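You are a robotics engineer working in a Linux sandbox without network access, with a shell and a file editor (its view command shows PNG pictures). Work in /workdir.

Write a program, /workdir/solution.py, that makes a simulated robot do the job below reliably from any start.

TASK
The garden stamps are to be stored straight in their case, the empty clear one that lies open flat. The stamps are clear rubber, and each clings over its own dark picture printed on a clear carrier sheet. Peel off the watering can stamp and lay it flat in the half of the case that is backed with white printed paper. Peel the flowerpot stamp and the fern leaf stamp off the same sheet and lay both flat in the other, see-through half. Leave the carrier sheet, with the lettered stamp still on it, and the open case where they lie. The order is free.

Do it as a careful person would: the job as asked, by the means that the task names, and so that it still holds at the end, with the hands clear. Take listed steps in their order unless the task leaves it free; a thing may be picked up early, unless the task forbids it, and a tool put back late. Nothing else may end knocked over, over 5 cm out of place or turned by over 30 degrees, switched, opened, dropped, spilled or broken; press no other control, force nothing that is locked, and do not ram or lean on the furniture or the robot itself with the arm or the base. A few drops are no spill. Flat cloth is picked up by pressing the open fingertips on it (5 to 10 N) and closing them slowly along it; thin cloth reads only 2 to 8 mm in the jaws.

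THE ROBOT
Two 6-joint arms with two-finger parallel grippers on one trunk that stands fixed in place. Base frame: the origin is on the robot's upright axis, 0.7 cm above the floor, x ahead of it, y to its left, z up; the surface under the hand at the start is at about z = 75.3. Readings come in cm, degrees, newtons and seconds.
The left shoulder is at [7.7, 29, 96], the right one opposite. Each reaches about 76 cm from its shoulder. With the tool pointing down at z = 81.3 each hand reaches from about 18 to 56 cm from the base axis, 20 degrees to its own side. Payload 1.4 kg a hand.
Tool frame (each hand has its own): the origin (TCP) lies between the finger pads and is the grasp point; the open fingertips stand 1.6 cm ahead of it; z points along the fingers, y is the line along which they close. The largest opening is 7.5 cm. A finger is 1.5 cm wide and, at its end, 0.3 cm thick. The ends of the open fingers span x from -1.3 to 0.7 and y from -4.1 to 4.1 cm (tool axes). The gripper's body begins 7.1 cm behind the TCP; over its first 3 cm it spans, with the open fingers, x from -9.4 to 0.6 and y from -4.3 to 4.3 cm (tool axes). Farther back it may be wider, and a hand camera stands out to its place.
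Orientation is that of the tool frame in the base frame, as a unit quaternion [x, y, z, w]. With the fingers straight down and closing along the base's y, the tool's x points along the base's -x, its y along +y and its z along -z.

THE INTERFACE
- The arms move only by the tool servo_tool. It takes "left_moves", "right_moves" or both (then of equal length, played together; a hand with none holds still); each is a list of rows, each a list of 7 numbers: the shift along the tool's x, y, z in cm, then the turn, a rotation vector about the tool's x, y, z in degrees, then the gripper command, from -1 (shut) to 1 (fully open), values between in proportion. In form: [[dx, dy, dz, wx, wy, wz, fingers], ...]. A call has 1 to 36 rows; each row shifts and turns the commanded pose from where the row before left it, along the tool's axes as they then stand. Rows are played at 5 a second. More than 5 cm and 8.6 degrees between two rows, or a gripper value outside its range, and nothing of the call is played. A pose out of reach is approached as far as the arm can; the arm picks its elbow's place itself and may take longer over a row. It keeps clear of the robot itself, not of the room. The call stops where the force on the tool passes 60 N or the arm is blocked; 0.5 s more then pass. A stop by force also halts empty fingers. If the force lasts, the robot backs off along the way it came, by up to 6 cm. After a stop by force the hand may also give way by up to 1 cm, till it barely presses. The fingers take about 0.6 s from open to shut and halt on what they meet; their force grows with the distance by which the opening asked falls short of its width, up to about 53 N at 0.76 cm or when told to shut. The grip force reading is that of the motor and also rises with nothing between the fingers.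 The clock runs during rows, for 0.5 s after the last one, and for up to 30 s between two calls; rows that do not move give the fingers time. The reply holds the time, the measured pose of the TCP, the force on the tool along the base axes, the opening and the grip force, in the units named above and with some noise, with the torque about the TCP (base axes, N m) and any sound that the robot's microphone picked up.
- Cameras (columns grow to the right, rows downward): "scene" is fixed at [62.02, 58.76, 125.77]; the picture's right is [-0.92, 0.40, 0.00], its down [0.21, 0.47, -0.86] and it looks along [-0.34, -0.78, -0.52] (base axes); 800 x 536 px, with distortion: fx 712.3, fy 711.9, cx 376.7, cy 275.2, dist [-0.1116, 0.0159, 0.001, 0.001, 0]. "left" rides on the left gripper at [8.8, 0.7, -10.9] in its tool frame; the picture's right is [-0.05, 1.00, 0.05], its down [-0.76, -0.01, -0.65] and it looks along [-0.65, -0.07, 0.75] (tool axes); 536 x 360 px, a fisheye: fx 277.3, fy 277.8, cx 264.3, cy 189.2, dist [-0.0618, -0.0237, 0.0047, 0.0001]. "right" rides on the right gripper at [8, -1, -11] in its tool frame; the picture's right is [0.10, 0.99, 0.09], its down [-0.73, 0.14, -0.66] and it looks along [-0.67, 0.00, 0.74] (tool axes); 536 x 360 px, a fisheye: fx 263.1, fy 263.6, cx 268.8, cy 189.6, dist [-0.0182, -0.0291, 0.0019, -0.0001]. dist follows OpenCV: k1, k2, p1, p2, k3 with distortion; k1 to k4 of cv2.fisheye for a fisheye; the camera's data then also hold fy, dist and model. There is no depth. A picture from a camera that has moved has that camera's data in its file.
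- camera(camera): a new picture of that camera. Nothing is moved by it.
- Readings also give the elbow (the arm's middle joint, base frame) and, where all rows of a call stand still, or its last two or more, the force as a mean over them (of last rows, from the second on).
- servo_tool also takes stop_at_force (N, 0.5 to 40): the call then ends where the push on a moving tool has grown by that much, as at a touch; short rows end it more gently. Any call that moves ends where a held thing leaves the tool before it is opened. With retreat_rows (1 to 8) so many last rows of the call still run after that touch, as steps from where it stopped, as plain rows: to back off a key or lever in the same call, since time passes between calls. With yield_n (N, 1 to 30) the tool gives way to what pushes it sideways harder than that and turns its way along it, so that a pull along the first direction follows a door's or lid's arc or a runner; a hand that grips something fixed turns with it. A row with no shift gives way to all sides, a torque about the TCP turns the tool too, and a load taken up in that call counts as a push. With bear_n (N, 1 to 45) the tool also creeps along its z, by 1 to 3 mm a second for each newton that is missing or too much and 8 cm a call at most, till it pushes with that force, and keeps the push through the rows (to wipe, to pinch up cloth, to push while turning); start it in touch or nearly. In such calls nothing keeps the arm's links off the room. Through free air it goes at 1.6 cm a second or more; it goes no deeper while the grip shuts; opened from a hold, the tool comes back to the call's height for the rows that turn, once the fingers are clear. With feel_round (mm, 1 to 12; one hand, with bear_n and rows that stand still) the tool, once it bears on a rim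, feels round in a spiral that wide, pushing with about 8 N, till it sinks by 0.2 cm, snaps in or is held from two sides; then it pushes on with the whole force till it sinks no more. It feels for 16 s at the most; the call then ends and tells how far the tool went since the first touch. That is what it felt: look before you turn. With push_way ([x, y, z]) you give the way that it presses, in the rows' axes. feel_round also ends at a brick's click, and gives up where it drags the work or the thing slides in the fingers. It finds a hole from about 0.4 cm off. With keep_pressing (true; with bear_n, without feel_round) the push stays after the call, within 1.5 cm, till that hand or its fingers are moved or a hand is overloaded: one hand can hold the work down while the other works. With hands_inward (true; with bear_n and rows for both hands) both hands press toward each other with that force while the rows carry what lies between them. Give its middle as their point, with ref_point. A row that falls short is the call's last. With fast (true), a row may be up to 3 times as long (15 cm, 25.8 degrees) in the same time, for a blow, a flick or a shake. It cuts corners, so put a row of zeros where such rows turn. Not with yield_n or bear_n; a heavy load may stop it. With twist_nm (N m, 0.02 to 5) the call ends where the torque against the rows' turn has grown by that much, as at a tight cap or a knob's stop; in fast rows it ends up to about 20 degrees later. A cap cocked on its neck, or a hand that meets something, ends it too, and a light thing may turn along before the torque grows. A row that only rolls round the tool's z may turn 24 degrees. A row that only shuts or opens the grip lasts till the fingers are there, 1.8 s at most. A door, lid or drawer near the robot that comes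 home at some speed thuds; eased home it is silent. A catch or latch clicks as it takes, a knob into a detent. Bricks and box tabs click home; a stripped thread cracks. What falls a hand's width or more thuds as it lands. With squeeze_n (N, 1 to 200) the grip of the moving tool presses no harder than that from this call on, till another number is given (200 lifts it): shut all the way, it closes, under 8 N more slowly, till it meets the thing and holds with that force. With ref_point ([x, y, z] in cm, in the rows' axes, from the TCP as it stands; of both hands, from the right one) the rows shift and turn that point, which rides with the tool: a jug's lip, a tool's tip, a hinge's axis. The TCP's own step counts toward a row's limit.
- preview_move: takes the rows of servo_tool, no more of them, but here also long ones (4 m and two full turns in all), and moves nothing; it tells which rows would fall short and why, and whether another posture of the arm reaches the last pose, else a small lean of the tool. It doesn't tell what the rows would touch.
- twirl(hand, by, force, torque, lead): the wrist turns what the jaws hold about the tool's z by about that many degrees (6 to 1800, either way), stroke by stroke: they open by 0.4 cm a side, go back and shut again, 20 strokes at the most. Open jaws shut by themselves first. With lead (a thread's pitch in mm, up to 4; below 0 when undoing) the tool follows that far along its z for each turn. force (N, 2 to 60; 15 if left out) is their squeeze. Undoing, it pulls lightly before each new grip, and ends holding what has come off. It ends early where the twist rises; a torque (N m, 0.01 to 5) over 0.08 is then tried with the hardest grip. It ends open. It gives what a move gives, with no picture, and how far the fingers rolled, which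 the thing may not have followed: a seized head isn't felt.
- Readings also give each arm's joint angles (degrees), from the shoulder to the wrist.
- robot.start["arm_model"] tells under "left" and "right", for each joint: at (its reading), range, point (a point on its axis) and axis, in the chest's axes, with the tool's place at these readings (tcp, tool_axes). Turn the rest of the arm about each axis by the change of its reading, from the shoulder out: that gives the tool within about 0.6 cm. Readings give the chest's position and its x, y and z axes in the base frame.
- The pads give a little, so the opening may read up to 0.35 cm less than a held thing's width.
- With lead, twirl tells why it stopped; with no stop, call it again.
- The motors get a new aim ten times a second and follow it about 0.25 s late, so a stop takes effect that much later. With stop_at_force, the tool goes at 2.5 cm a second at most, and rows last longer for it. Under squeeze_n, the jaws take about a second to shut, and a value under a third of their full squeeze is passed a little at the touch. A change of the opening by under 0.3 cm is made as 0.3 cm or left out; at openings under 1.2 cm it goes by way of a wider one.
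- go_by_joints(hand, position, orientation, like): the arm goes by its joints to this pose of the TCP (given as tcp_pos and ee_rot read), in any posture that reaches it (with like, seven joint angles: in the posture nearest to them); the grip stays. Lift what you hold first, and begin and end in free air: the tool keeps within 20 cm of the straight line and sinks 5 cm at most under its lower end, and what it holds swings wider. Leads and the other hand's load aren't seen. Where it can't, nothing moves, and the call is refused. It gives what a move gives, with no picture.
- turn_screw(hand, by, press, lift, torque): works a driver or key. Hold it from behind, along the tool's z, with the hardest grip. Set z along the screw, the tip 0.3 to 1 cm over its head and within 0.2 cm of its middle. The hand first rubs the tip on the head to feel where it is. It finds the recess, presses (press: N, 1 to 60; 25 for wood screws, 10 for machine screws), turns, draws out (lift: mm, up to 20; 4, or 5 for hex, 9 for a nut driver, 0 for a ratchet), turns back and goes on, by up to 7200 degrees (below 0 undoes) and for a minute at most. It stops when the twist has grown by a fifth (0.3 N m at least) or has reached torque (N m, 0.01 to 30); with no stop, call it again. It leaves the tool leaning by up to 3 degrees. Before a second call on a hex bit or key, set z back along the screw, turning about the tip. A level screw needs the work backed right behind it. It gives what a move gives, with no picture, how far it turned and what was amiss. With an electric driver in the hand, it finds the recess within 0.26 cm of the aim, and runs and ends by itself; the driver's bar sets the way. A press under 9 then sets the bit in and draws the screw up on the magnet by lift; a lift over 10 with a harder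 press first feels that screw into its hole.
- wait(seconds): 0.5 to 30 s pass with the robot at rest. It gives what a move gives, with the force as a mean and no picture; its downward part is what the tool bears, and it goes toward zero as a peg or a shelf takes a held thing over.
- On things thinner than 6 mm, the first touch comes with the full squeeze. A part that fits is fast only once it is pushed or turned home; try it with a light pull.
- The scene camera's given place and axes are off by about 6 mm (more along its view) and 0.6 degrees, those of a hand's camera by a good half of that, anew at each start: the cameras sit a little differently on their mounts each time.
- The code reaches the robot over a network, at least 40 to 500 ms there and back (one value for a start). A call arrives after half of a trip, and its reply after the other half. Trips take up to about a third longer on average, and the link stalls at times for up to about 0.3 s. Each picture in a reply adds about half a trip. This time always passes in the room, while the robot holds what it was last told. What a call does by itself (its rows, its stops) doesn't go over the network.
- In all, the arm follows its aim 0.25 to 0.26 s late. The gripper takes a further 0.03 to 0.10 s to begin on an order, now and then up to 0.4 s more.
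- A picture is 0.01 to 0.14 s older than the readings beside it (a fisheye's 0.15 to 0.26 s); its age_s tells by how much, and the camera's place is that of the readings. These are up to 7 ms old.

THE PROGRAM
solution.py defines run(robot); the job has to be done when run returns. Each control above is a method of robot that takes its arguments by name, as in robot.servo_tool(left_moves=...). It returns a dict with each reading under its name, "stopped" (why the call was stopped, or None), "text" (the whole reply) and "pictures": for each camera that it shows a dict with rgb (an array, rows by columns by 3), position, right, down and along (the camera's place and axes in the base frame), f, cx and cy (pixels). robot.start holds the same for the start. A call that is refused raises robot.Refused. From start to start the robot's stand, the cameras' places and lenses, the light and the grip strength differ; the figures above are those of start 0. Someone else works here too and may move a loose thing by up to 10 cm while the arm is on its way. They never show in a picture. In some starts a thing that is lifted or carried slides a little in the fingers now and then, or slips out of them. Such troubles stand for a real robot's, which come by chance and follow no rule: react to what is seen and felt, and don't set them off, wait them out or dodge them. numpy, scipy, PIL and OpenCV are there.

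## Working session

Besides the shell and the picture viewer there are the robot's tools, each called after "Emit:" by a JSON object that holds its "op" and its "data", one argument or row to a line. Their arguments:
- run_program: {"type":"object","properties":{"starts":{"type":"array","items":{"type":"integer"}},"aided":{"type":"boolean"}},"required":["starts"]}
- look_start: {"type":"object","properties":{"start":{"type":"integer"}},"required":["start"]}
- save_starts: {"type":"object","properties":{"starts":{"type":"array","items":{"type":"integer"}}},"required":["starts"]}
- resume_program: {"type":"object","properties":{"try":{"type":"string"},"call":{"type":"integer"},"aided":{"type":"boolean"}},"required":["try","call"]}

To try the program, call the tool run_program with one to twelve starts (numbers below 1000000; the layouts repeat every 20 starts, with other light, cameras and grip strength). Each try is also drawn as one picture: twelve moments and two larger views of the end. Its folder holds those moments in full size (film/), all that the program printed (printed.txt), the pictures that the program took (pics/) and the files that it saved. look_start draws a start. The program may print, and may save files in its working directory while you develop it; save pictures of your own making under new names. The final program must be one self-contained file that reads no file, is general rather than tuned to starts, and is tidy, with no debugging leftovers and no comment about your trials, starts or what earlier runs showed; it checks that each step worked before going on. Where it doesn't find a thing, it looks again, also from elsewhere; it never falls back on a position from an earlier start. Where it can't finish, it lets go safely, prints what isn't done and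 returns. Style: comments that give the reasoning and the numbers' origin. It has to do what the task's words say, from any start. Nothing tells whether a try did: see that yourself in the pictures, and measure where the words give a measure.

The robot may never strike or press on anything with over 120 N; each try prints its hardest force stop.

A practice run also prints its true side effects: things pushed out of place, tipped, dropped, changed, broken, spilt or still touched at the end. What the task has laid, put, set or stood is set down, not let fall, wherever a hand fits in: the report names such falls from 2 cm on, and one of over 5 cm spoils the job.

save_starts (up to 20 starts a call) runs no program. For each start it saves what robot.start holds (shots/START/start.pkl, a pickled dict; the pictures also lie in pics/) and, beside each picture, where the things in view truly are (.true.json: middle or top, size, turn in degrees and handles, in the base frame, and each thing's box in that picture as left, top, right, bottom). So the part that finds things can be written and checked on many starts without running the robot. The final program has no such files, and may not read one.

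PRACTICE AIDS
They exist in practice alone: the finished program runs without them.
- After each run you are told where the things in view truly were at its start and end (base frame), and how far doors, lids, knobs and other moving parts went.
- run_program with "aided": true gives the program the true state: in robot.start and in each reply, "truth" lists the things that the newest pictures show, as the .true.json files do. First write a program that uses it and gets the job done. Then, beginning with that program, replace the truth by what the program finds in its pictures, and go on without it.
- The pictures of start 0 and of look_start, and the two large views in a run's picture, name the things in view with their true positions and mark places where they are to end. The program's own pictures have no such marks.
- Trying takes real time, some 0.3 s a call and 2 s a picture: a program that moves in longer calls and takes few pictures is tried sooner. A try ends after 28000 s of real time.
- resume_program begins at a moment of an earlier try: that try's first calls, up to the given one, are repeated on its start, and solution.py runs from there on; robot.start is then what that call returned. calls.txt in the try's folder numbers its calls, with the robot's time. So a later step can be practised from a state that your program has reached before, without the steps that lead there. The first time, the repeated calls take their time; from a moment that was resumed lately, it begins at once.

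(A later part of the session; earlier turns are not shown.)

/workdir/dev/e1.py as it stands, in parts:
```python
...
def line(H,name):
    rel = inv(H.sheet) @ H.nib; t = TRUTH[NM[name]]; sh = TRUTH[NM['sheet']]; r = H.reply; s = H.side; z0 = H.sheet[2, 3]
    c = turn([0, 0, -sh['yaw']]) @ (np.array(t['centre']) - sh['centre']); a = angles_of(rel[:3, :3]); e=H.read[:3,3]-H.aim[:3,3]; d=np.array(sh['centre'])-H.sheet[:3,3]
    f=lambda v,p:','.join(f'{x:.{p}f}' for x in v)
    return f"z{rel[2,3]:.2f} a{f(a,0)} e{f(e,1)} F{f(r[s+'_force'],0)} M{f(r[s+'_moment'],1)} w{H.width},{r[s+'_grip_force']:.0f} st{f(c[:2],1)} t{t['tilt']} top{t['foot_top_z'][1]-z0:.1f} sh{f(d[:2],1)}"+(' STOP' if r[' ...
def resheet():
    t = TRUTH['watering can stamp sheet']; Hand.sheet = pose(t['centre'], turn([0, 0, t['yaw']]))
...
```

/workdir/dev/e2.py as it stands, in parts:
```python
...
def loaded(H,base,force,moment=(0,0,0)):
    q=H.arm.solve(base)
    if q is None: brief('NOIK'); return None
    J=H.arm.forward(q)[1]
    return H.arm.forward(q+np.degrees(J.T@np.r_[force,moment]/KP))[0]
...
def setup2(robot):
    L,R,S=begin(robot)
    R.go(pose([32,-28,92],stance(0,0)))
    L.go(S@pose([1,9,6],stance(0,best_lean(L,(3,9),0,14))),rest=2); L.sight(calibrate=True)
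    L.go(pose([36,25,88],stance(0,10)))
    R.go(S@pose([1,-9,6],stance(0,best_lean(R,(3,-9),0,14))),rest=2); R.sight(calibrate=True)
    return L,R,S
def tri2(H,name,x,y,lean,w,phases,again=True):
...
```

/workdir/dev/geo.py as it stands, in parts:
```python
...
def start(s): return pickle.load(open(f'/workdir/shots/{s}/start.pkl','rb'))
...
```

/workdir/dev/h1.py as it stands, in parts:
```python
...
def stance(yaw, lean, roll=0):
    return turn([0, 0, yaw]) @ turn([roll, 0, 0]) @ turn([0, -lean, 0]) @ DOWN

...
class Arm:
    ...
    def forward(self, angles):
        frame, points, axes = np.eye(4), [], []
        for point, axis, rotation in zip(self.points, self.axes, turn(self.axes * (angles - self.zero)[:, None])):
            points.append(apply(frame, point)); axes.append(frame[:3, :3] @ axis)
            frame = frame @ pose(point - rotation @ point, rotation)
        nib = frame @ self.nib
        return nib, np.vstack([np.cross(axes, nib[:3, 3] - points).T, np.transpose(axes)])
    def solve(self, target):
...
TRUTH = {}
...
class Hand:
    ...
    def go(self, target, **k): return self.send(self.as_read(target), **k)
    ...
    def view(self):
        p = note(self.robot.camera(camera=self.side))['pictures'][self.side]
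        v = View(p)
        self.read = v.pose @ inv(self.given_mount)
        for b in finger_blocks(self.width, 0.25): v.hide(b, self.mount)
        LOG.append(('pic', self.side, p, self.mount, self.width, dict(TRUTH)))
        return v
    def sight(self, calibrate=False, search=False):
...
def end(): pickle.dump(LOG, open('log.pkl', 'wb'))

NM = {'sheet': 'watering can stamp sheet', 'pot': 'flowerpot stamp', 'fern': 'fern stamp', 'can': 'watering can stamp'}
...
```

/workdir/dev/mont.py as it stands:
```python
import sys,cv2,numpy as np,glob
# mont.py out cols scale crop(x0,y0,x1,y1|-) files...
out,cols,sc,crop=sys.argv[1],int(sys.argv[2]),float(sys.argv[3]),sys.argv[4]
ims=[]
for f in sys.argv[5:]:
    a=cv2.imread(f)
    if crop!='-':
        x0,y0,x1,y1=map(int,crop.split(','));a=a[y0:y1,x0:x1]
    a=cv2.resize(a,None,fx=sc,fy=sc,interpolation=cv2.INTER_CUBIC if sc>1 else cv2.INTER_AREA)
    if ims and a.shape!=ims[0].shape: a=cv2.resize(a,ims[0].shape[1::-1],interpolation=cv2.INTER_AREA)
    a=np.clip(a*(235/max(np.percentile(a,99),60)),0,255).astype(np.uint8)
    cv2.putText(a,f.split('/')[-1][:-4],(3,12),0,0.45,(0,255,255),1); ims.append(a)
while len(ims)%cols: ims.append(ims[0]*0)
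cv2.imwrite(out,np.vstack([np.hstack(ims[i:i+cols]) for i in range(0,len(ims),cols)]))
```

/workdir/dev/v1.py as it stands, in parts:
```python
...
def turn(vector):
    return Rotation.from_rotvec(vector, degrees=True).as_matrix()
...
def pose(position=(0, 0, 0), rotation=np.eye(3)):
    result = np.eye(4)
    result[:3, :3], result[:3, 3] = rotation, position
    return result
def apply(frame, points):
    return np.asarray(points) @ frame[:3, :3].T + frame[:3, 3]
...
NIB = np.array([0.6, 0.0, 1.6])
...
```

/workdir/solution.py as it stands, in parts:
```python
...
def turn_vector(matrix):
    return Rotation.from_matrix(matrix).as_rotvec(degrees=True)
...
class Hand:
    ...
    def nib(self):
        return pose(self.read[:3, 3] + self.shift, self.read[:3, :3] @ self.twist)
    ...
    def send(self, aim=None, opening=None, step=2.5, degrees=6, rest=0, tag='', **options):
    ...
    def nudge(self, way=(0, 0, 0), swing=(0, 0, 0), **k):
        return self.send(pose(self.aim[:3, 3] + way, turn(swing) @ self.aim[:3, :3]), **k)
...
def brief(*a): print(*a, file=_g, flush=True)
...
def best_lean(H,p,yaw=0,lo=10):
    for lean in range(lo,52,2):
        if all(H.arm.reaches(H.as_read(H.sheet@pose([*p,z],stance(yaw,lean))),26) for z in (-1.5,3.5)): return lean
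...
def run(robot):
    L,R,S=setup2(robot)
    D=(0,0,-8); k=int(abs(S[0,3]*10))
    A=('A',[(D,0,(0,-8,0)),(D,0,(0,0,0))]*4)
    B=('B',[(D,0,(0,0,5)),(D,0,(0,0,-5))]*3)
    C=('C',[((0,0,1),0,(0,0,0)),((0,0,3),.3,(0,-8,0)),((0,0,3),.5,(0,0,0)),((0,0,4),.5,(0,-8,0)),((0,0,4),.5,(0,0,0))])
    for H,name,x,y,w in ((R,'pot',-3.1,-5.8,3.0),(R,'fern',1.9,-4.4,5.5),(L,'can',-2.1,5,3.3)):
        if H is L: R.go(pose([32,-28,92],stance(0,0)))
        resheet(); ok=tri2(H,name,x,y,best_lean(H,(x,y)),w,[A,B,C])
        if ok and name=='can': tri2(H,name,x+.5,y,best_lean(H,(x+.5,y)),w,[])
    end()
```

View /workdir/dev/m.png

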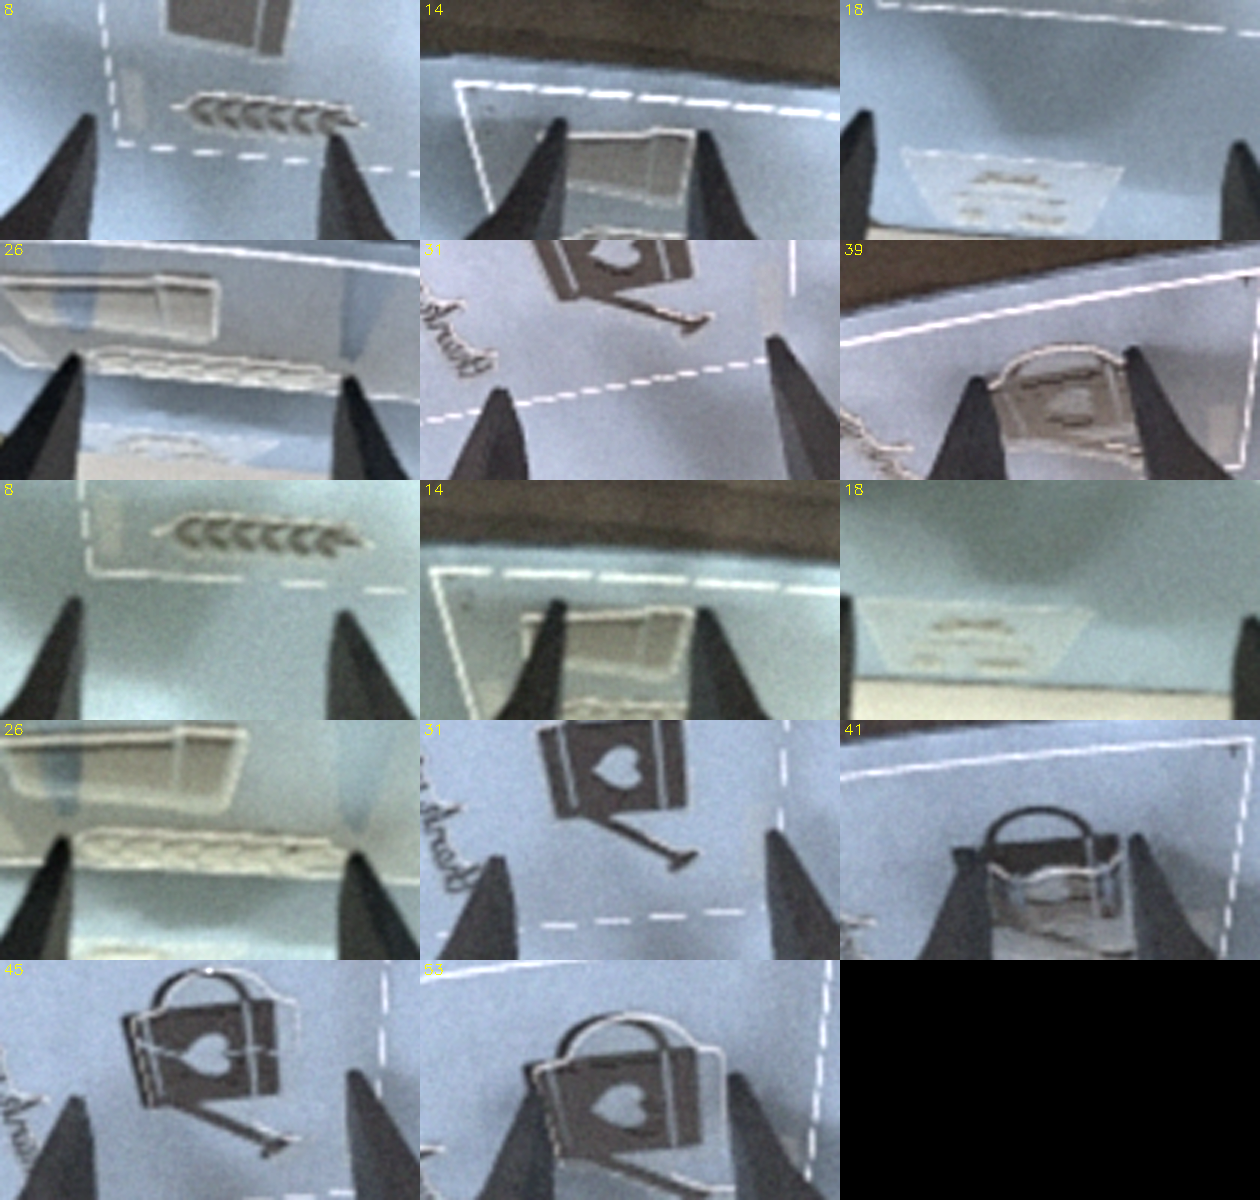

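```bash
cd /workdir && sed -n '10,15p;20,27p' runs/012_start9/say.txt | sed 's/  */ /g'| cut -c1-120; python3 - <<'E'
import pickle,numpy as np,os
os.chdir('/tmp'); exec(open('/workdir/dev/v1.py').read()+open('/workdir/dev/h1.py').read())
st=pickle.load(open('/workdir/shots/9/start.pkl','rb'))
for i,l in enumerate(pickle.load(open('/workdir/runs/012_start9/log.pkl','rb'))[:25],1):
    if l[0]!='move':continue
    _,s,tag,aim,r=l; A=Arm(st,s)
    rd=pose(r[s + '_tcp_pos'], Rotation.from_quat(r[s + '_ee_rot']).as_matrix()) @ pose(NIB)
    a,b=A.solve(rd),A.solve(aim); J=A.forward(a)[1]
    F=np.array(r[s+'_force']); M=np.array(r[s+'_moment'])+np.cross(-rd[:3,:3]@NIB/100,F)
    if s=='right': print(i,tag,a[:4].round(1),(a-b).round(1),(J.T@np.r_[F/100,M])[:4].round(1))
E
```

```text
 8 r SEE 0.89 [-2.41 -6.04 4.07][ 0.2 32.2 -0.1] change [ 0.28 -0.07 -0.09] [-0.19 0.48 0.01]
 9 r down [-3.48 -6.05 1.48][ 0.3 30.6 -0.8] e[-0.08 -0.37 -0.73] F[5.1, 3.4, -0.5] g4.4,0.2 
 10 r down [-2.92 -5.69 1.66][-0. 31.9 0.1] e[ 0.16 -0.19 0.04] F[-1.9, -1.5, 0.3] g4.4,0.2 
 11 r down [-3.39 -5.93 0.31][-0. 31.2 -0.4] e[-0.16 -0.36 -0.64] F[6.7, 3.9, -1.2] g4.4,0.0 
 12 r [-3.82 -6.11 -0.13][-0.1 30.5 -0.7] e[2.98 1.81 4.51] F[-4.1, -1.4, 8.2] g4.4,0.1 
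 13 r [-3.86 -5.83 -0.13][ 0.2 30.3 -0.1] e[2.92 2.09 4.51] F[-5.0, -2.9, 9.2] g2.22,2.2 
 19 r down [ 2. -4.34 3.12][ 0.1 44.1 0.3] e[0.22 0.02 0.93] F[-7.7, -5.3, 1.6] g6.92,0.0 
 20 r down [ 1.94 -4.32 1.8 ][ 0.3 44. 0.3] e[0.24 0.09 0.81] F[7.3, 4.3, 1.1] g6.92,0.0 
 21 r down [ 1.91 -4.32 1.19][ 0.1 44.1 0.2] e[0.24 0.16 0.92] F[-2.9, -3.4, 2.7] g6.92,0.0 
 22 r down [ 1.93 -4.33 0.71][-0.1 44.3 0.2] e[0.26 0.21 0.92] F[8.5, 5.3, 0.0] g6.92,0.2 
 23 r down [ 1.84 -4.41 0.34][ 0.1 44.2 0.1] e[0.19 0.19 0.84] F[8.2, 4.7, 0.0] g6.92,0.0 
 24 r [ 1.61 -4.54 -0.21][-0.2 43.6 0.1] e[4.1 2.35 6.13] F[0.7, 0.3, 7.2] g6.92,0.0 
 25 r [ 1.44 -4.37 -0.13][-0.1 43.2 -0. ] e[3.92 2.51 6.2 ] F[0.0, 1.0, 7.8] g4.81,5.4 
 27 r [ 1.64 -4.64 0.18][-0.2 43.7 0. ] e[ 0.03 -0.09 0.08] F[6.8, 5.5, 0.4] g6.92,0.1 
1  [  3.9   9.4 104.3  66.5] [ 0.2  0.1 -0.3  0.4  0.2  0.6] [ 0.2 -0.5 -0.9 -0.3]
5  [30.9 62.3 48.9 31.8] [-0.1 -1.   0.9 -0.1 -0.4 -0. ] [-0.5  1.1  2.2  1.8]
7  [34.  69.5 36.3 45.3] [-0.2 -0.3 -0.6  0.1  0.1 -0.5] [-0.7 -0.   0.6  0.8]
9 down [34.5 69.7 41.1 42.2] [-0.2  1.  -0.7  0.6 -0.1 -0.7] [ 0.1 -0.7 -1.4 -1.3]
10 down [34.5 69.7 41.2 40.5] [-0.2  0.5 -1.1  0.8 -0.1 -0.4] [-0.1  0.3  0.6  0.6]
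11 down [34.5 69.8 43.8 38.7] [-0.2  0.9 -0.7  0.8 -0.1 -0.4] [-0.2 -0.6 -1.6 -1.6]
12  [34.6 69.6 44.9 38.6] [ 0.  -3.7 -1.  -3.3  0.8  0.2] [ 0.6 -4.  -1.6  0.3]
13  [34.6 69.8 44.5 38.7] [ 0.1 -3.5 -1.4 -3.2  0.2  0.3] [ 0.1 -4.2 -1.4  0.6]
15  [34.5 69.5 44.6 38.9] [-0.   0.1 -0.1 -0.2  0.  -0.2] [-0.9  0.9  1.3  1. ]
16  [34.5 68.6 42.6 41.6] [-0.   0.6  1.  -0.3 -0.1 -0.1] [-0.7  1.8  1.5  0.8]
17  [34.9 72.7 35.1 32.2] [-0.2 -0.3 -0.5  0.7 -0.2  0.1] [ 0.1 -0.9 -1.5 -1.4]
19 down [35.  73.4 35.8 30.5] [-0.2 -0.5 -0.9  0.9 -0.3  0.1] [-0.3  0.5  1.6  1.8]
20 down [35.1 74.3 37.  28.5] [-0.2 -0.3 -1.   0.8 -0.5  0.1] [-0.1 -2.  -2.3 -1.8]
21 down [35.1 74.5 38.  27.3] [-0.1 -0.6 -0.7  0.6 -0.5  0.1] [-0.8 -0.9  0.1  0.6]
22 down [35.2 74.8 38.7 26.2] [-0.1 -0.8 -0.2  0.1 -0.3  0.2] [ 0.1 -1.7 -2.4 -2. ]
23 down [35.1 74.7 39.7 25.4] [-0.1 -1.2  0.9 -0.7 -0.3  0.1] [-0.2 -1.6 -2.3 -1.9]
24  [35.1 74.9 40.1 25.4] [-0.1 -3.7 -1.9 -5.5  1.3  0.5] [-0.1 -4.8 -3.  -1.2]
25  [35.3 75.2 39.1 26.5] [ 0.1 -3.4 -2.9 -4.3  1.3  0.6] [ 0.5 -5.1 -3.1 -1.1]
```

```bash
cd /workdir && cat > dev/t5.py <<'E'
import pickle,numpy as np,os,glob
os.chdir('/tmp'); exec(open('/workdir/dev/v1.py').read()+open('/workdir/dev/h1.py').read())
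im=np.full((600,1200,3),255,np.uint8); cols=[(255,0,0),(0,150,0),(0,0,255),(0,150,200),(200,0,200),(90,90,90)]
for c,f in zip(cols,('011_start8','011_start5','009_start2','012_start17','012_start4','012_start9')):
  st=pickle.load(open(f'/workdir/shots/{f[9:]}/start.pkl','rb')); prev={}
  for l in pickle.load(open(f'/workdir/runs/{f}/log.pkl','rb')):
    if l[0]!='move':continue
    _,s,tag,aim,r=l; A=Arm(st,s)
    rd=pose(r[s + '_tcp_pos'], Rotation.from_quat(r[s + '_ee_rot']).as_matrix()) @ pose(NIB)
    a,b=A.solve(rd),A.solve(aim)
    if a is None or b is None: continue
    z0=[t for t in st['truth'] if t['name']=='watering can stamp sheet'][0]['centre'][2] if 'truth' in st else 76.5
    if s in prev and rd[2,3]>z0+1 and not r['stopped']:
        for j in range(6):
            d=a[j]-prev[s][j]; x=np.arcsinh(d*3)*35; y=(b-a)[j]*90
            cv2.circle(im,(int(j%3*400+200+x),int(j//3*300+150-np.clip(y,-148,148))),3,c,-1 if s=='left' else 1)
    prev[s]=a
for j in range(6):
    u,v=j%3*400+200,j//3*300+150
    for d in(-1,0,1): cv2.line(im,(u-190,v+90*d),(u+190,v+90*d),(180,180,180))
    for d in(-10,-1,0,1,10): x=int(np.arcsinh(d*3)*35); cv2.line(im,(u+x,v-140),(u+x,v+140),(180,180,180))
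cv2.imwrite('/workdir/dev/m.png',im)
E
python3 dev/t5.py
```

```text
(no output)
```

View /workdir/dev/m.png

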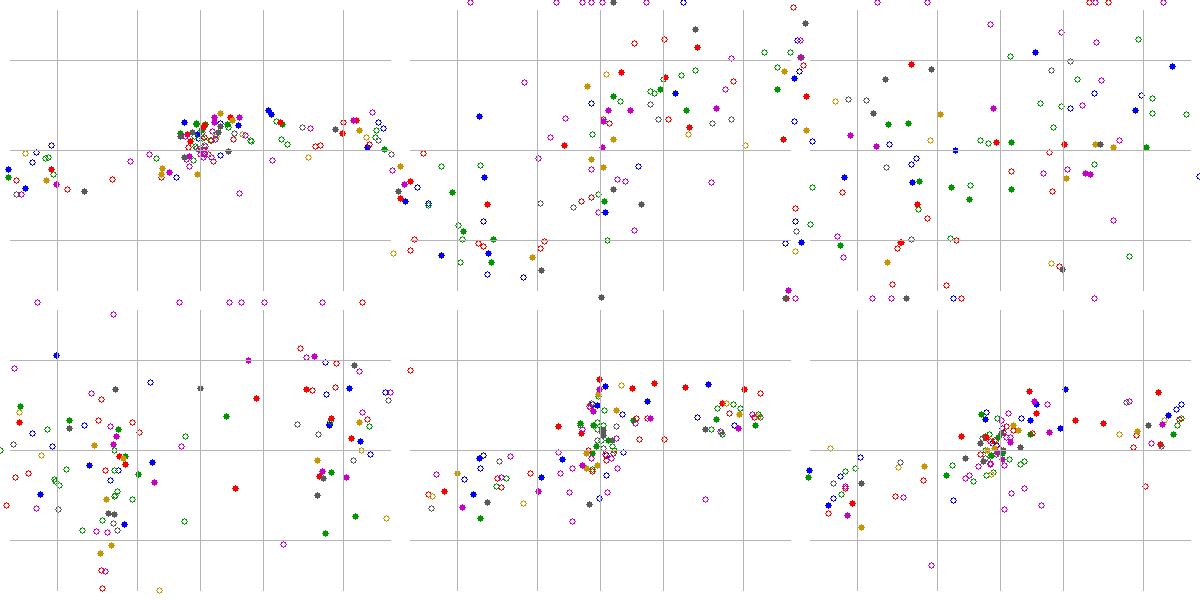

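```bash
cd /workdir && cat >> dev/e2.py <<'E'
def land2(H,T,press=6):
    for attempt in range(3):
        stall=0; n=0
        while stall<1.1 and n<25:
            e = T[:3, 3] - H.nib[:3, 3]; w = turn_vector(T[:3, :3] @ H.nib[:3, :3].T); z=H.read[2,3]; n+=1
            g=.6 if e[2]<-.35 else 0; d=.6 if e[2]<-1.5 else .4
            H.nudge([g * e[0], g * e[1], -d], g*.7 * w, step=0.12, degrees=.5, tag='down')
            stall=stall+d if z-H.read[2,3]<.3*d and e[2]>-.6 else 0
            if e[2]>-.15 and stall>.3: break
        e = T[:3, 3] - H.nib[:3, 3]
        if abs(e[0])<.25 and abs(e[1])<.4 or attempt==2: break
        brief('retry',e); H.nudge([e[0],e[1],4],step=.3)
    H.send(loaded(H,H.read,(0,0,-press)),step=.3)
    brief('land',n,-e,H.nib[:3,3]-T[:3,3])
E
python3 - <<'E'
s=open('/workdir/solution.py').read(); r=s[s.rfind('def run'):]
r=r.replace("        if ok and name=='can': tri2(H,name,x+.5,y,best_lean(H,(x+.5,y)),w,[])\n","").replace('D=(0,0,-8)','D=(0,0,-6)').replace("-3.1,-5.8","-2.9,-5.8").replace("-2.1,5,","-1.8,5,")
open('/workdir/solution.py','w').write(''.join(open(f'/workdir/dev/{n}.py').read() for n in('v1','h1','e1','e2'))+r)
E
```

```text
(no output)
```

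Emit:
{"op": "run_program", "data": {
  "starts": [17,4,9],
  "aided": true
}}

```text
start 17: the program ran to its end; ended at 169 s after 87 calls; force stops 0; side effects: none; picture: runs/013_start17/film.png
truly, at the start (base frame, cm): watering can stamp middle [62.7, 5.3, 75.7], turned -4.0 degrees; garden stamp case cover tray top [45.1, 8.5, 75.6], turned -94.0 degrees; flowerpot stamp middle [59.9, -5.3, 75.7], turned -4.0 degrees; garden stamp case base tray top [44.0, -6.3, 75.6], turned -94.0 degrees; fern stamp middle [64.3, -4.2, 75.7], turned -4.0 degrees; garden stamp case middle [44.0, -6.5, 75.7], turned -94.0 degrees; garden stamp case spine middle [44.6, 1.2, 75.4], turned to 90.0 degrees (shut 0.0, open 90.0); garden stamp case lid middle [45.2, 9.2, 75.6], turned to 90.0 degrees (shut 0.0, open 90.0); garden stamp case sleeve middle [45.1, 8.7, 75.4], turned to -0.0 degrees (shut 0.0, open 5.0); watering can stamp sheet middle [62.5, 0.3, 75.5], turned -4.0 degrees; thank-you stamp middle [62.6, 0.9, 75.7], turned -4.0 degrees
truly, at the end (base frame, cm): watering can stamp middle [65.2, 5.0, 75.7], turned -9.0 degrees; garden stamp case cover tray top [45.1, 8.5, 75.6], turned -94.0 degrees; flowerpot stamp middle [62.4, -5.7, 75.8], turned -4.0 degrees; garden stamp case base tray top [44.0, -6.3, 75.6], turned -94.0 degrees; fern stamp middle [66.7, -4.4, 75.7], turned -4.0 degrees; thank-you stamp middle [65.0, 0.7, 75.7], turned -4.0 degrees; watering can stamp sheet middle [65.0, 0.1, 75.6], turned -4.0 degrees; garden stamp case sleeve middle [45.1, 8.7, 75.4], turned to -0.0 degrees (shut 0.0, open 5.0); garden stamp case lid middle [45.2, 9.2, 75.6], turned to 90.0 degrees (shut 0.0, open 90.0); garden stamp case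 spine middle [44.6, 1.2, 75.4], turned to 90.0 degrees (shut 0.0, open 90.0); cardstock sheet middle [69.4, 24.8, 75.3], its own corners [[61.3, 32.3, 75.3], [59.6, 19.7, 75.3], [77.6, 17.4, 75.3], [79.2, 30.0, 75.3]], 100% lying open; desk mat middle [82.2, -1.2, 75.4], turned -94.0 degrees; garden stamp case middle [44.0, -6.5, 75.7], turned -94.0 degrees; daisy stamp sheet middle [91.4, -8.5, 75.5], turned -96.0 degrees; tea stamp case spine middle [78.3, -27.0, 76.7], turned to -0.0 degrees (shut 0.0, open 90.0); cardstock sheet middle [71.1, 40.3, 75.3], its own corners [[62.3, 47.0, 75.3], [61.8, 34.3, 75.3], [79.9, 33.5, 75.3], [80.4, 46.2, 75.3]], 100% lying open
truly, parts that move: garden stamp case spine turns from 0 (shut) to 90 (open) degrees: 90 at the start, 90 to 90 on the way, 90 at the end; garden stamp case lid turns from 0 (shut) to 90 (open) degrees: 90 at the start, 90 to 90 on the way, 90 at the end; garden stamp case sleeve turns from 0 (shut) to 5 (open) degrees: -0 at the start, -0 to -0 on the way, -0 at the end; butterfly stamp case spine turns from 0 (shut) to 90 (open) degrees: 0 at the start, 0 to 0 on the way, 0 at the end; tea stamp case spine turns from 0 (shut) to 90 (open) degrees: -0 at the start, -0 to -0 on the way, -0 at the end; tea stamp case sleeve turns from 0 (shut) to 5 (open) degrees: -0 at the start, -0 to -0 on the way, -0 at the end; tea stamp case lid turns from 0 (shut) to 90 (open) degrees: -0 at the start, -0 to -0 on the way, -0 at the end

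start 4: the program ran to its end; ended at 122 s after 70 calls; force stops 0; side effects: none; picture: runs/013_start4/film.png
truly, at the start (base frame, cm): watering can stamp middle [60.1, 10.0, 77.3], turned 6.0 degrees; garden stamp case cover tray top [42.2, 10.0, 77.2], turned -84.0 degrees; flowerpot stamp middle [59.3, -1.0, 77.3], turned 6.0 degrees; garden stamp case base tray top [43.8, -4.8, 77.2], turned -84.0 degrees; fern stamp middle [63.4, 0.9, 77.3], turned 6.0 degrees; garden stamp case middle [43.8, -4.9, 77.3], turned -84.0 degrees; garden stamp case lid middle [42.2, 10.6, 77.2], turned to 90.0 degrees (shut 0.0, open 90.0); garden stamp case sleeve middle [42.2, 10.2, 77.0], turned to -0.0 degrees (shut 0.0, open 5.0); garden stamp case spine middle [43.0, 2.7, 77.1], turned to 90.0 degrees (shut 0.0, open 90.0); watering can stamp sheet middle [60.9, 5.0, 77.2], turned 6.0 degrees; thank-you stamp middle [60.8, 5.6, 77.3], turned 6.0 degrees; cardstock sheet middle [63.2, 30.4, 77.0], its own corners [[53.9, 36.3, 77.0], [54.5, 23.6, 77.0], [72.6, 24.6, 77.0], [71.9, 37.2, 77.0]], 100% lying open
truly, at the end (base frame, cm): watering can stamp middle [61.3, 10.7, 77.5], turned 3.0 degrees; garden stamp case cover tray top [42.2, 10.0, 77.2], turned -84.0 degrees; flowerpot stamp middle [60.5, 0.1, 77.3], turned 46.0 degrees; garden stamp case base tray top [43.8, -4.8, 77.2], turned -84.0 degrees; fern stamp middle [64.2, 1.9, 77.3], turned 5.0 degrees; thank-you stamp middle [61.7, 6.7, 77.4], turned 5.0 degrees; watering can stamp sheet middle [61.8, 6.1, 77.2], turned 5.0 degrees; garden stamp case lid middle [42.2, 10.6, 77.2], turned to 90.0 degrees (shut 0.0, open 90.0); garden stamp case sleeve middle [42.2, 10.2, 77.0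], turned to -0.0 degrees (shut 0.0, open 5.0); garden stamp case spine middle [43.0, 2.7, 77.1], turned to 90.0 degrees (shut 0.0, open 90.0); desk mat middle [79.0, 7.6, 77.0], turned -85.0 degrees; cardstock sheet middle [63.2, 30.4, 77.0], its own corners [[53.9, 36.3, 77.0], [54.5, 23.6, 77.0], [72.6, 24.6, 77.0], [71.9, 37.2, 77.0]], 100% lying open; garden stamp case middle [43.8, -4.9, 77.3], turned -84.0 degrees; daisy stamp sheet middle [89.9, 2.0, 77.2], turned -87.0 degrees; cardstock sheet middle [62.1, 45.9, 77.0], its own corners [[52.3, 50.9, 77.0], [54.0, 38.3, 77.0], [71.9, 40.9, 77.0], [70.2, 53.4, 77.0]], 100% lying open; tea stamp case spine middle [81.3, -19.0, 78.3], turned to -0.0 degrees (shut 0.0, open 90.0)
truly, parts that move: garden stamp case lid turns from 0 (shut) to 90 (open) degrees: 90 at the start, 90 to 90 on the way, 90 at the end; garden stamp case sleeve turns from 0 (shut) to 5 (open) degrees: -0 at the start, -0 to -0 on the way, -0 at the end; garden stamp case spine turns from 0 (shut) to 90 (open) degrees: 90 at the start, 90 to 90 on the way, 90 at the end; butterfly stamp case spine turns from 0 (shut) to 90 (open) degrees: 0 at the start, 0 to 0 on the way, 0 at the end; tea stamp case spine turns from 0 (shut) to 90 (open) degrees: -0 at the start, -0 to -0 on the way, -0 at the end; tea stamp case sleeve turns from 0 (shut) to 5 (open) degrees: -0 at the start, -0 to -0 on the way, -0 at the end; tea stamp case lid turns from 0 (shut) to 90 (open) degrees: -0 at the start, -0 to -0 on the way, -0 at the end

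start 9: the program ran to its end; ended at 118 s after 69 calls; force stops 0; side effects: none; picture: runs/013_start9/film.png
truly, at the start (base frame, cm): watering can stamp middle [58.7, 12.7, 75.6], turned 4.0 degrees; garden stamp case cover tray top [40.9, 13.4, 75.5], turned -86.0 degrees; flowerpot stamp middle [57.6, 1.8, 75.6], turned 4.0 degrees; garden stamp case base tray top [42.0, -1.5, 75.5], turned -86.0 degrees; fern stamp middle [61.7, 3.5, 75.6], turned 4.0 degrees; garden stamp case middle [42.0, -1.6, 75.6], turned -86.0 degrees; garden stamp case lid middle [40.9, 14.0, 75.5], turned to 90.0 degrees (shut 0.0, open 90.0); garden stamp case sleeve middle [40.9, 13.5, 75.3], turned to -0.0 degrees (shut 0.0, open 5.0); garden stamp case spine middle [41.4, 6.0, 75.3], turned to 90.0 degrees (shut 0.0, open 90.0); watering can stamp sheet middle [59.4, 7.8, 75.4], turned 4.0 degrees; thank-you stamp middle [59.3, 8.4, 75.6], turned 4.0 degrees
truly, at the end (base frame, cm): watering can stamp middle [59.3, 12.8, 75.6], turned 3.0 degrees; garden stamp case cover tray top [40.9, 13.4, 75.5], turned -86.0 degrees; flowerpot stamp middle [58.2, 2.5, 75.6], turned 4.0 degrees; garden stamp case base tray top [42.0, -1.5, 75.5], turned -86.0 degrees; fern stamp middle [62.2, 3.9, 75.6], turned 4.0 degrees; thank-you stamp middle [59.9, 8.7, 75.6], turned 4.0 degrees; watering can stamp sheet middle [59.9, 8.1, 75.4], turned 4.0 degrees; garden stamp case sleeve middle [40.9, 13.5, 75.3], turned to -0.0 degrees (shut 0.0, open 5.0); garden stamp case lid middle [40.9, 14.0, 75.5], turned to 90.0 degrees (shut 0.0, open 90.0); garden stamp case spine middle [41.4, 6.0, 75.3], turned to 90.0 degrees (shut 0.0, open 90.0); desk mat middle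 [77.2, 9.3, 75.3], turned -86.0 degrees; cardstock sheet middle [62.5, 33.1, 75.2], its own corners [[53.4, 39.2, 75.2], [53.6, 26.5, 75.2], [71.7, 26.9, 75.2], [71.5, 39.6, 75.2]], 100% lying open; garden stamp case middle [42.0, -1.6, 75.6], turned -86.0 degrees; moth stamp middle [82.8, 3.3, 75.6], turned -88.0 degrees; daisy stamp sheet middle [87.7, 3.4, 75.4], turned -88.0 degrees; cardstock sheet middle [61.9, 48.6, 75.2], its own corners [[52.3, 53.9, 75.2], [53.6, 41.3, 75.2], [71.6, 43.2, 75.2], [70.3, 55.8, 75.2]], 100% lying open
truly, parts that move: garden stamp case lid turns from 0 (shut) to 90 (open) degrees: 90 at the start, 90 to 90 on the way, 90 at the end; garden stamp case sleeve turns from 0 (shut) to 5 (open) degrees: -0 at the start, -0 to -0 on the way, -0 at the end; garden stamp case spine turns from 0 (shut) to 90 (open) degrees: 90 at the start, 90 to 90 on the way, 90 at the end; tea stamp case spine turns from 0 (shut) to 90 (open) degrees: -0 at the start, -0 to -0 on the way, -0 at the end; tea stamp case sleeve turns from 0 (shut) to 5 (open) degrees: -0 at the start, -0 to -0 on the way, -0 at the end
```

```bash
cd /workdir && cat runs/013_start{17,4,9}/brief.txt
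```

```text
land 10 [-0.1  -0.01 -0.  ] [-0.2  -0.06 -0.1 ]
== pot x -2.9 lean 30 A456
A1 z-0.14 a-0,30,0 e2.5,1.0,3.3 F-12,-6,6 M0.2,-0.2,0.0 w2.95,56 st-2.3,-5.8 t0 top0.5 sh0.1,0.0
A2 z0.07 a-0,35,1 e0.0,0.0,0.0 F1,1,0 M0.0,-0.0,-0.0 w2.04,2 st-2.1,-5.9 t10 top1.6 sh0.1,0.0 STOP
land 9 [ 0.03 -0.04  0.01] [-0.05  0.03 -0.16]
== fern x 1.9 lean 40 A333
A1 z-0.19 a0,41,0 e3.1,1.3,4.3 F-5,-3,5 M0.0,-0.2,-0.0 w5.45,58 st2.0,-4.4 t0 top0.3 sh0.0,0.0
A2 z0.15 a-0,49,1 e0.0,0.0,0.0 F3,2,0 M0.1,-0.1,-0.1 w4.75,0 st2.1,-4.4 t0 top0.3 sh1.4,0.0 STOP
retry [-0.39  0.12 -0.11]
retry [-0.45  0.13 -0.12]
land 9 [ 0.21 -0.03  0.13] [ 0.25  0.02 -0.  ]
== can x -1.8 lean 34 A357
A1 z0.08 a-0,36,-1 e3.0,-1.2,4.2 F-11,5,6 M-0.1,-0.1,-0.1 w3.22,56 st-0.3,5.0 t0 top0.5 sh1.0,-0.4
A2 z0.40 a-0,44,-1 e0.0,0.0,0.0 F2,-1,-1 M-0.0,-0.1,-0.0 w2.59,1 st-0.1,5.2 t4 top1.7 sh1.0,-0.4 STOP
land 7 [-0.23  0.21  0.13] [-0.61  0.27 -0.19]
== pot x -2.9 lean 28 A347
A1 z-0.24 a-0,27,0 e2.3,1.3,3.7 F-9,-5,5 M0.1,-0.1,-0.1 w2.98,49 st-2.3,-5.8 t0 top0.4 sh0.0,0.2
A2 z-0.24 a0,33,-0 e0.0,0.0,0.0 F-11,-8,1 M0.0,-0.0,0.0 w2.31,0 st-1.9,-5.7 t7 top0.7 sh0.2,0.5 STOP
land 5 [-0.05 -0.05  0.03] [-0.59 -0.18 -0.53]
== fern x 1.9 lean 42 A33333333B333333C333
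C1 z-0.30 a0,49,0 e-1.3,-0.4,-3.1 F9,6,-3 M0.0,0.2,0.1 w5.46,50 st2.0,-4.4 t0 top0.3 sh0.8,0.0
C2 z2.93 a0,47,1 e0.0,0.0,0.0 F1,0,0 M0.0,0.0,0.0 w4.78,0 st1.9,-4.4 t0 top0.3 sh0.8,0.1 STOP
land 7 [ 0.04  0.01 -0.27] [ 0.01  0.16 -0.45]
== can x -1.8 lean 26 A450
A1 z-0.39 a0,26,0 e2.2,-0.7,3.0 F-8,3,6 M-0.1,-0.2,0.0 w3.25,49 st-0.3,4.9 t0 top0.5 sh-0.1,0.2
A2 z-0.59 a-0,34,-2 e0.0,0.0,0.0 F1,0,1 M0.0,-0.1,0.0 w2.3,1 st0.1,4.6 t11 top2.0 sh-0.1,0.5 STOP
land 9 [0.23 0.18 0.16] [ 0.19  0.13 -0.01]
== pot x -2.9 lean 32 A455
A1 z-0.11 a-0,33,0 e2.6,1.4,3.6 F-12,-8,6 M0.1,-0.1,-0.1 w3.0,52 st-2.2,-5.9 t0 top0.5 sh0.0,0.1
A2 z0.25 a-0,34,1 e0.0,0.0,0.0 F-1,0,-1 M0.1,-0.1,-0.0 w2.04,2 st-2.0,-5.8 t5 top1.5 sh0.0,0.1 STOP
retry [-0.33 -0.14 -0.07]
land 8 [0.19 0.08 0.13] [-0.08  0.08 -0.09]
== fern x 1.9 lean 42 
close z0.05 a0,42,0 e2.8,1.8,4.7 F3,2,6 M-0.1,-0.0,-0.0 w4.88,6 st2.0,-4.4 t0 top0.4 sh0.4,0.1
land 8 [ 0.06 -0.15  0.04] [-0.01 -0.21 -0.04]
== can x -1.8 lean 14 A457
A1 z-0.01 a1,14,-0 e1.8,-0.6,2.7 F9,-3,7 M-0.1,0.0,0.1 w3.33,43 st-0.2,5.0 t0 top0.5 sh0.0,-0.3
A2 z0.01 a-0,19,-1 e0.0,0.0,0.0 F-3,1,-0 M-0.0,-0.0,-0.0 w2.66,3 st-0.4,4.8 t6 top1.7 sh0.1,0.1 STOP
```

```bash
cd /workdir
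ls runs/007_start8/pics/*.png | xargs -n1 basename | tr '\n' ' '; ls runs/013_start9/pics/*.png | xargs -n1 basename | tr '\n' ' '; python3 dev/mont.py dev/m.png 2 4.5 170,110,330,215 runs/011_start8/pics/{091,110}_right.png $(ls runs/007_start8/pics/*right.png | tail -5 | head -3) runs/011_start8/pics/068_left.png
```

```text
000_left.png 000_right.png 000_scene.png 003_left.png 008_right.png 012_left.png 024_right.png 040_right.png 044_right.png 060_right.png 063_right.png 083_right.png 086_right.png 100_right.png 102_right.png 113_right.png 115_right.png 117_right.png 000_left.png 000_right.png 000_scene.png 004_left.png 008_right.png 010_right.png 029_right.png 034_right.png 061_right.png 068_left.png 085_left.png 
```

View /workdir/dev/m.png

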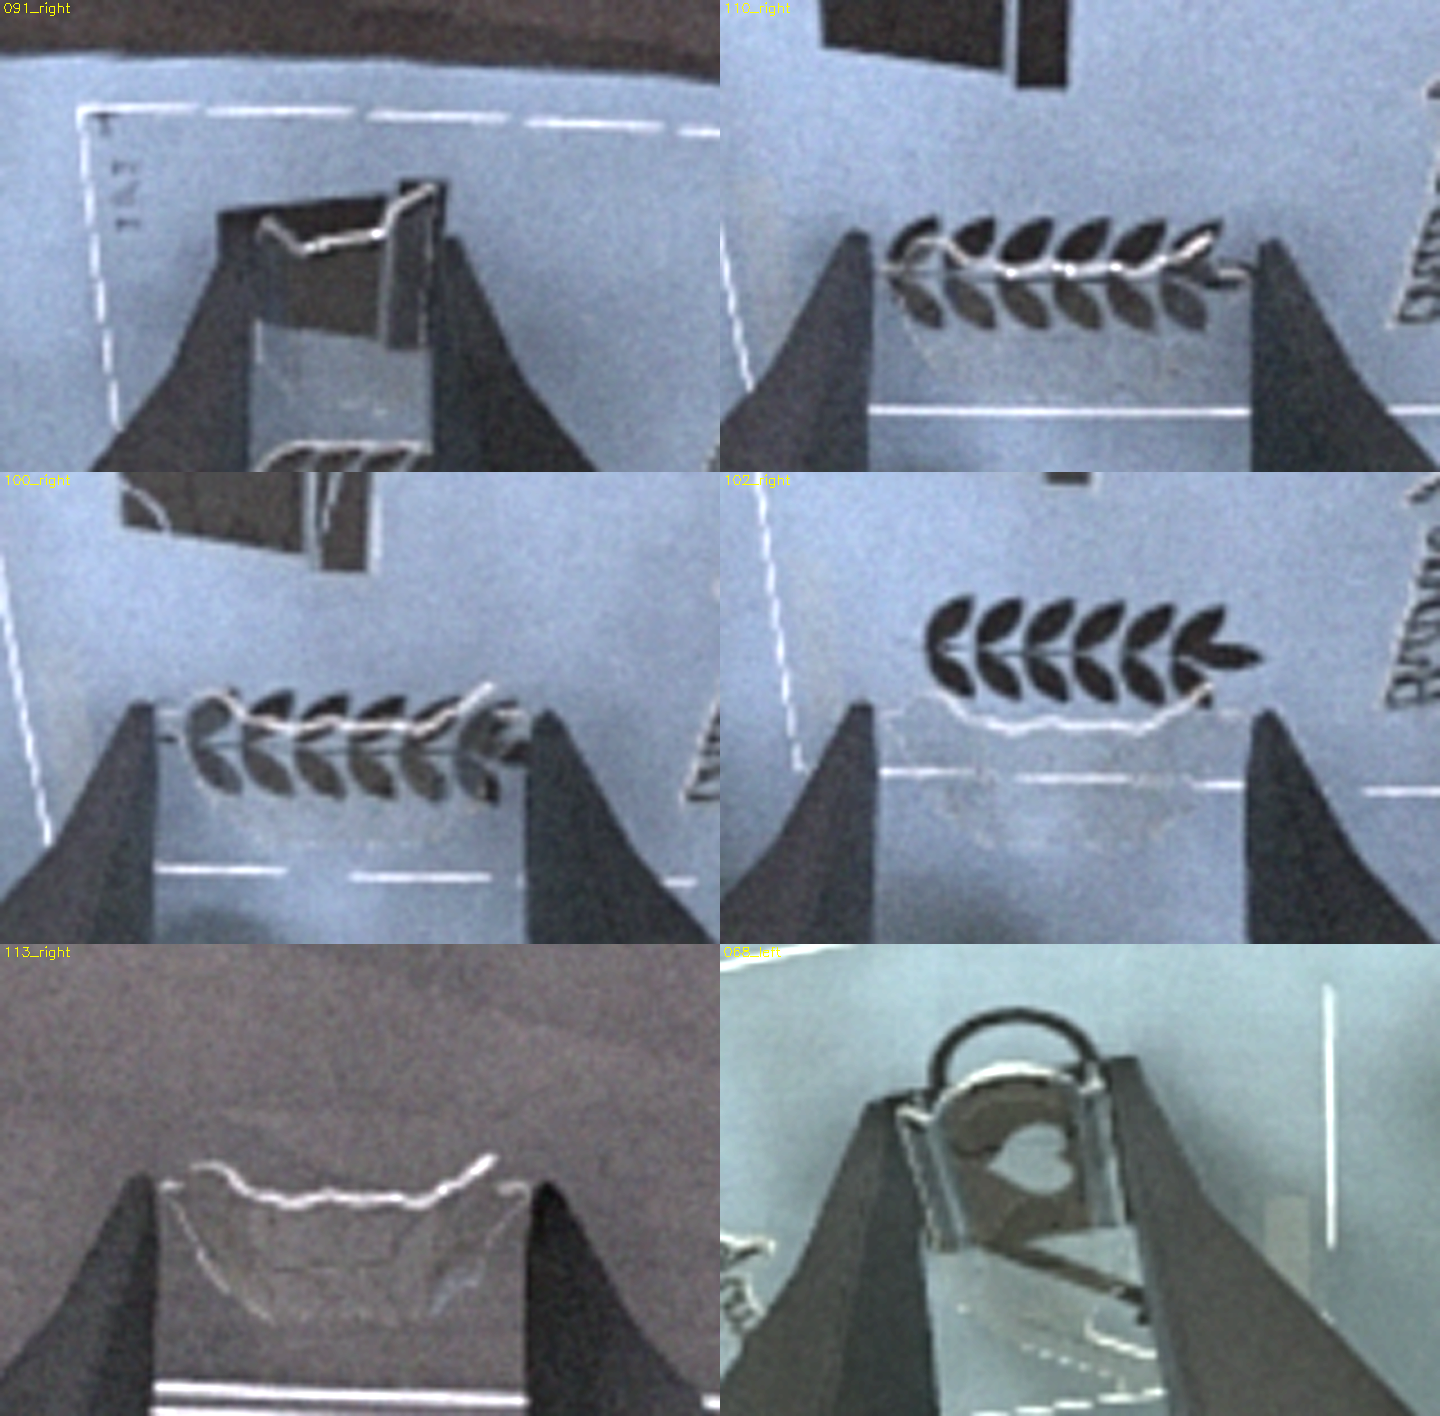

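```bash
cd /workdir
cat >> dev/e2.py <<'E'
def tri3(H,name,lab,x,y,yaw,lean,roll,w,op,sq,press,n=6,dest=None):
    resheet(); T=H.sheet@pose([x,y,0],stance(yaw,lean,roll))
    H.go(pose([0,0,3.5])@T,opening=op,rest=2); H.sight(search=True)
    land2(H,T,press); base=H.read.copy(); ax=base[:3,1]
    H.send(opening=w-.8,rest=6,squeeze_n=sq); out=['close '+line(H,name)]; tops=f'w{H.width} '
    for i in range(n):
        if H.width<w-.6: break
        H.send(loaded(H,pose(base[:3,3],turn(-ax*7*(1-i%2))@base[:3,:3]),(0,0,-press)),step=.4,degrees=1.5); out.append(f'{i} '+line(H,name)); tops+=out[-1].split('top')[1][2]
    brief('==',name,lab,tops,out[-1]); H.view()
    t=TRUTH[NM[name]]; ok=t['foot_top_z'][1]-t['foot_top_z'][0]>.9
    if ok:
        H.send(pose([0,0,4])@H.read,step=.4); brief('LIFT',line(H,name)); H.view()
        H.go(pose(apply(H.sheet,[-18+x,1.3*y,1.5]),stance(0,10))); brief('CARRY',line(H,name)[-45:])
        H.send(opening=7.5,rest=3); H.nudge([0,0,3]); return True
    H.send(pose([0,0,.3])@base,opening=op,rest=2); H.go(pose([0,0,3])@T)
E
sed -i "s/    brief('land',n,-e,H.nib\[:3,3\]-T\[:3,3\])/    brief('land',(H.nib[:3,3]-T[:3,3])[:2])/; s/brief('retry',e); //" dev/e2.py
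cat dev/v1.py dev/h1.py dev/e1.py dev/e2.py > solution.py; cat >> solution.py <<'E'
def run(robot):
    L,R,S=setup2(robot); k={56:0,44:1}.get(int(S[0,3]),2); brief('k',k)
    F={'a':('diag',2.05,-4.43,24,38,0,4.5,6.2,200,6),'b':('outer',1.3,-4.43,0,38,0,4.2,5.8,200,6),'c':('heavy',2.05,-4.43,0,38,0,5.4,6.8,200,14),
       'd':('cloth',2.05,-4.43,0,38,0,3.6,4.2,200,8),'e':('chisel',2.05,-5.4,0,38,3,4.2,5.2,200,10),'f':('outerfar',2.8,-4.43,0,38,0,4.2,5.8,200,6)}
    for c in ['abedcf','befdac','decfab'][k]:
        if tri3(R,'fern',*F[c]): break
    sq=[25,15,35][k]
    tri3(R,'pot',f'sq{sq}',-2.9,-5.8,0,28,0,3.0,4.4,sq,6,10)
    R.go(pose([32,-28,92],stance(0,0)))
    tri3(L,'can',f'sq{sq}',-1.8,5,0,28,0,3.3,4.7,sq,6,10)
    end()
E
```

```text
(no output)
```

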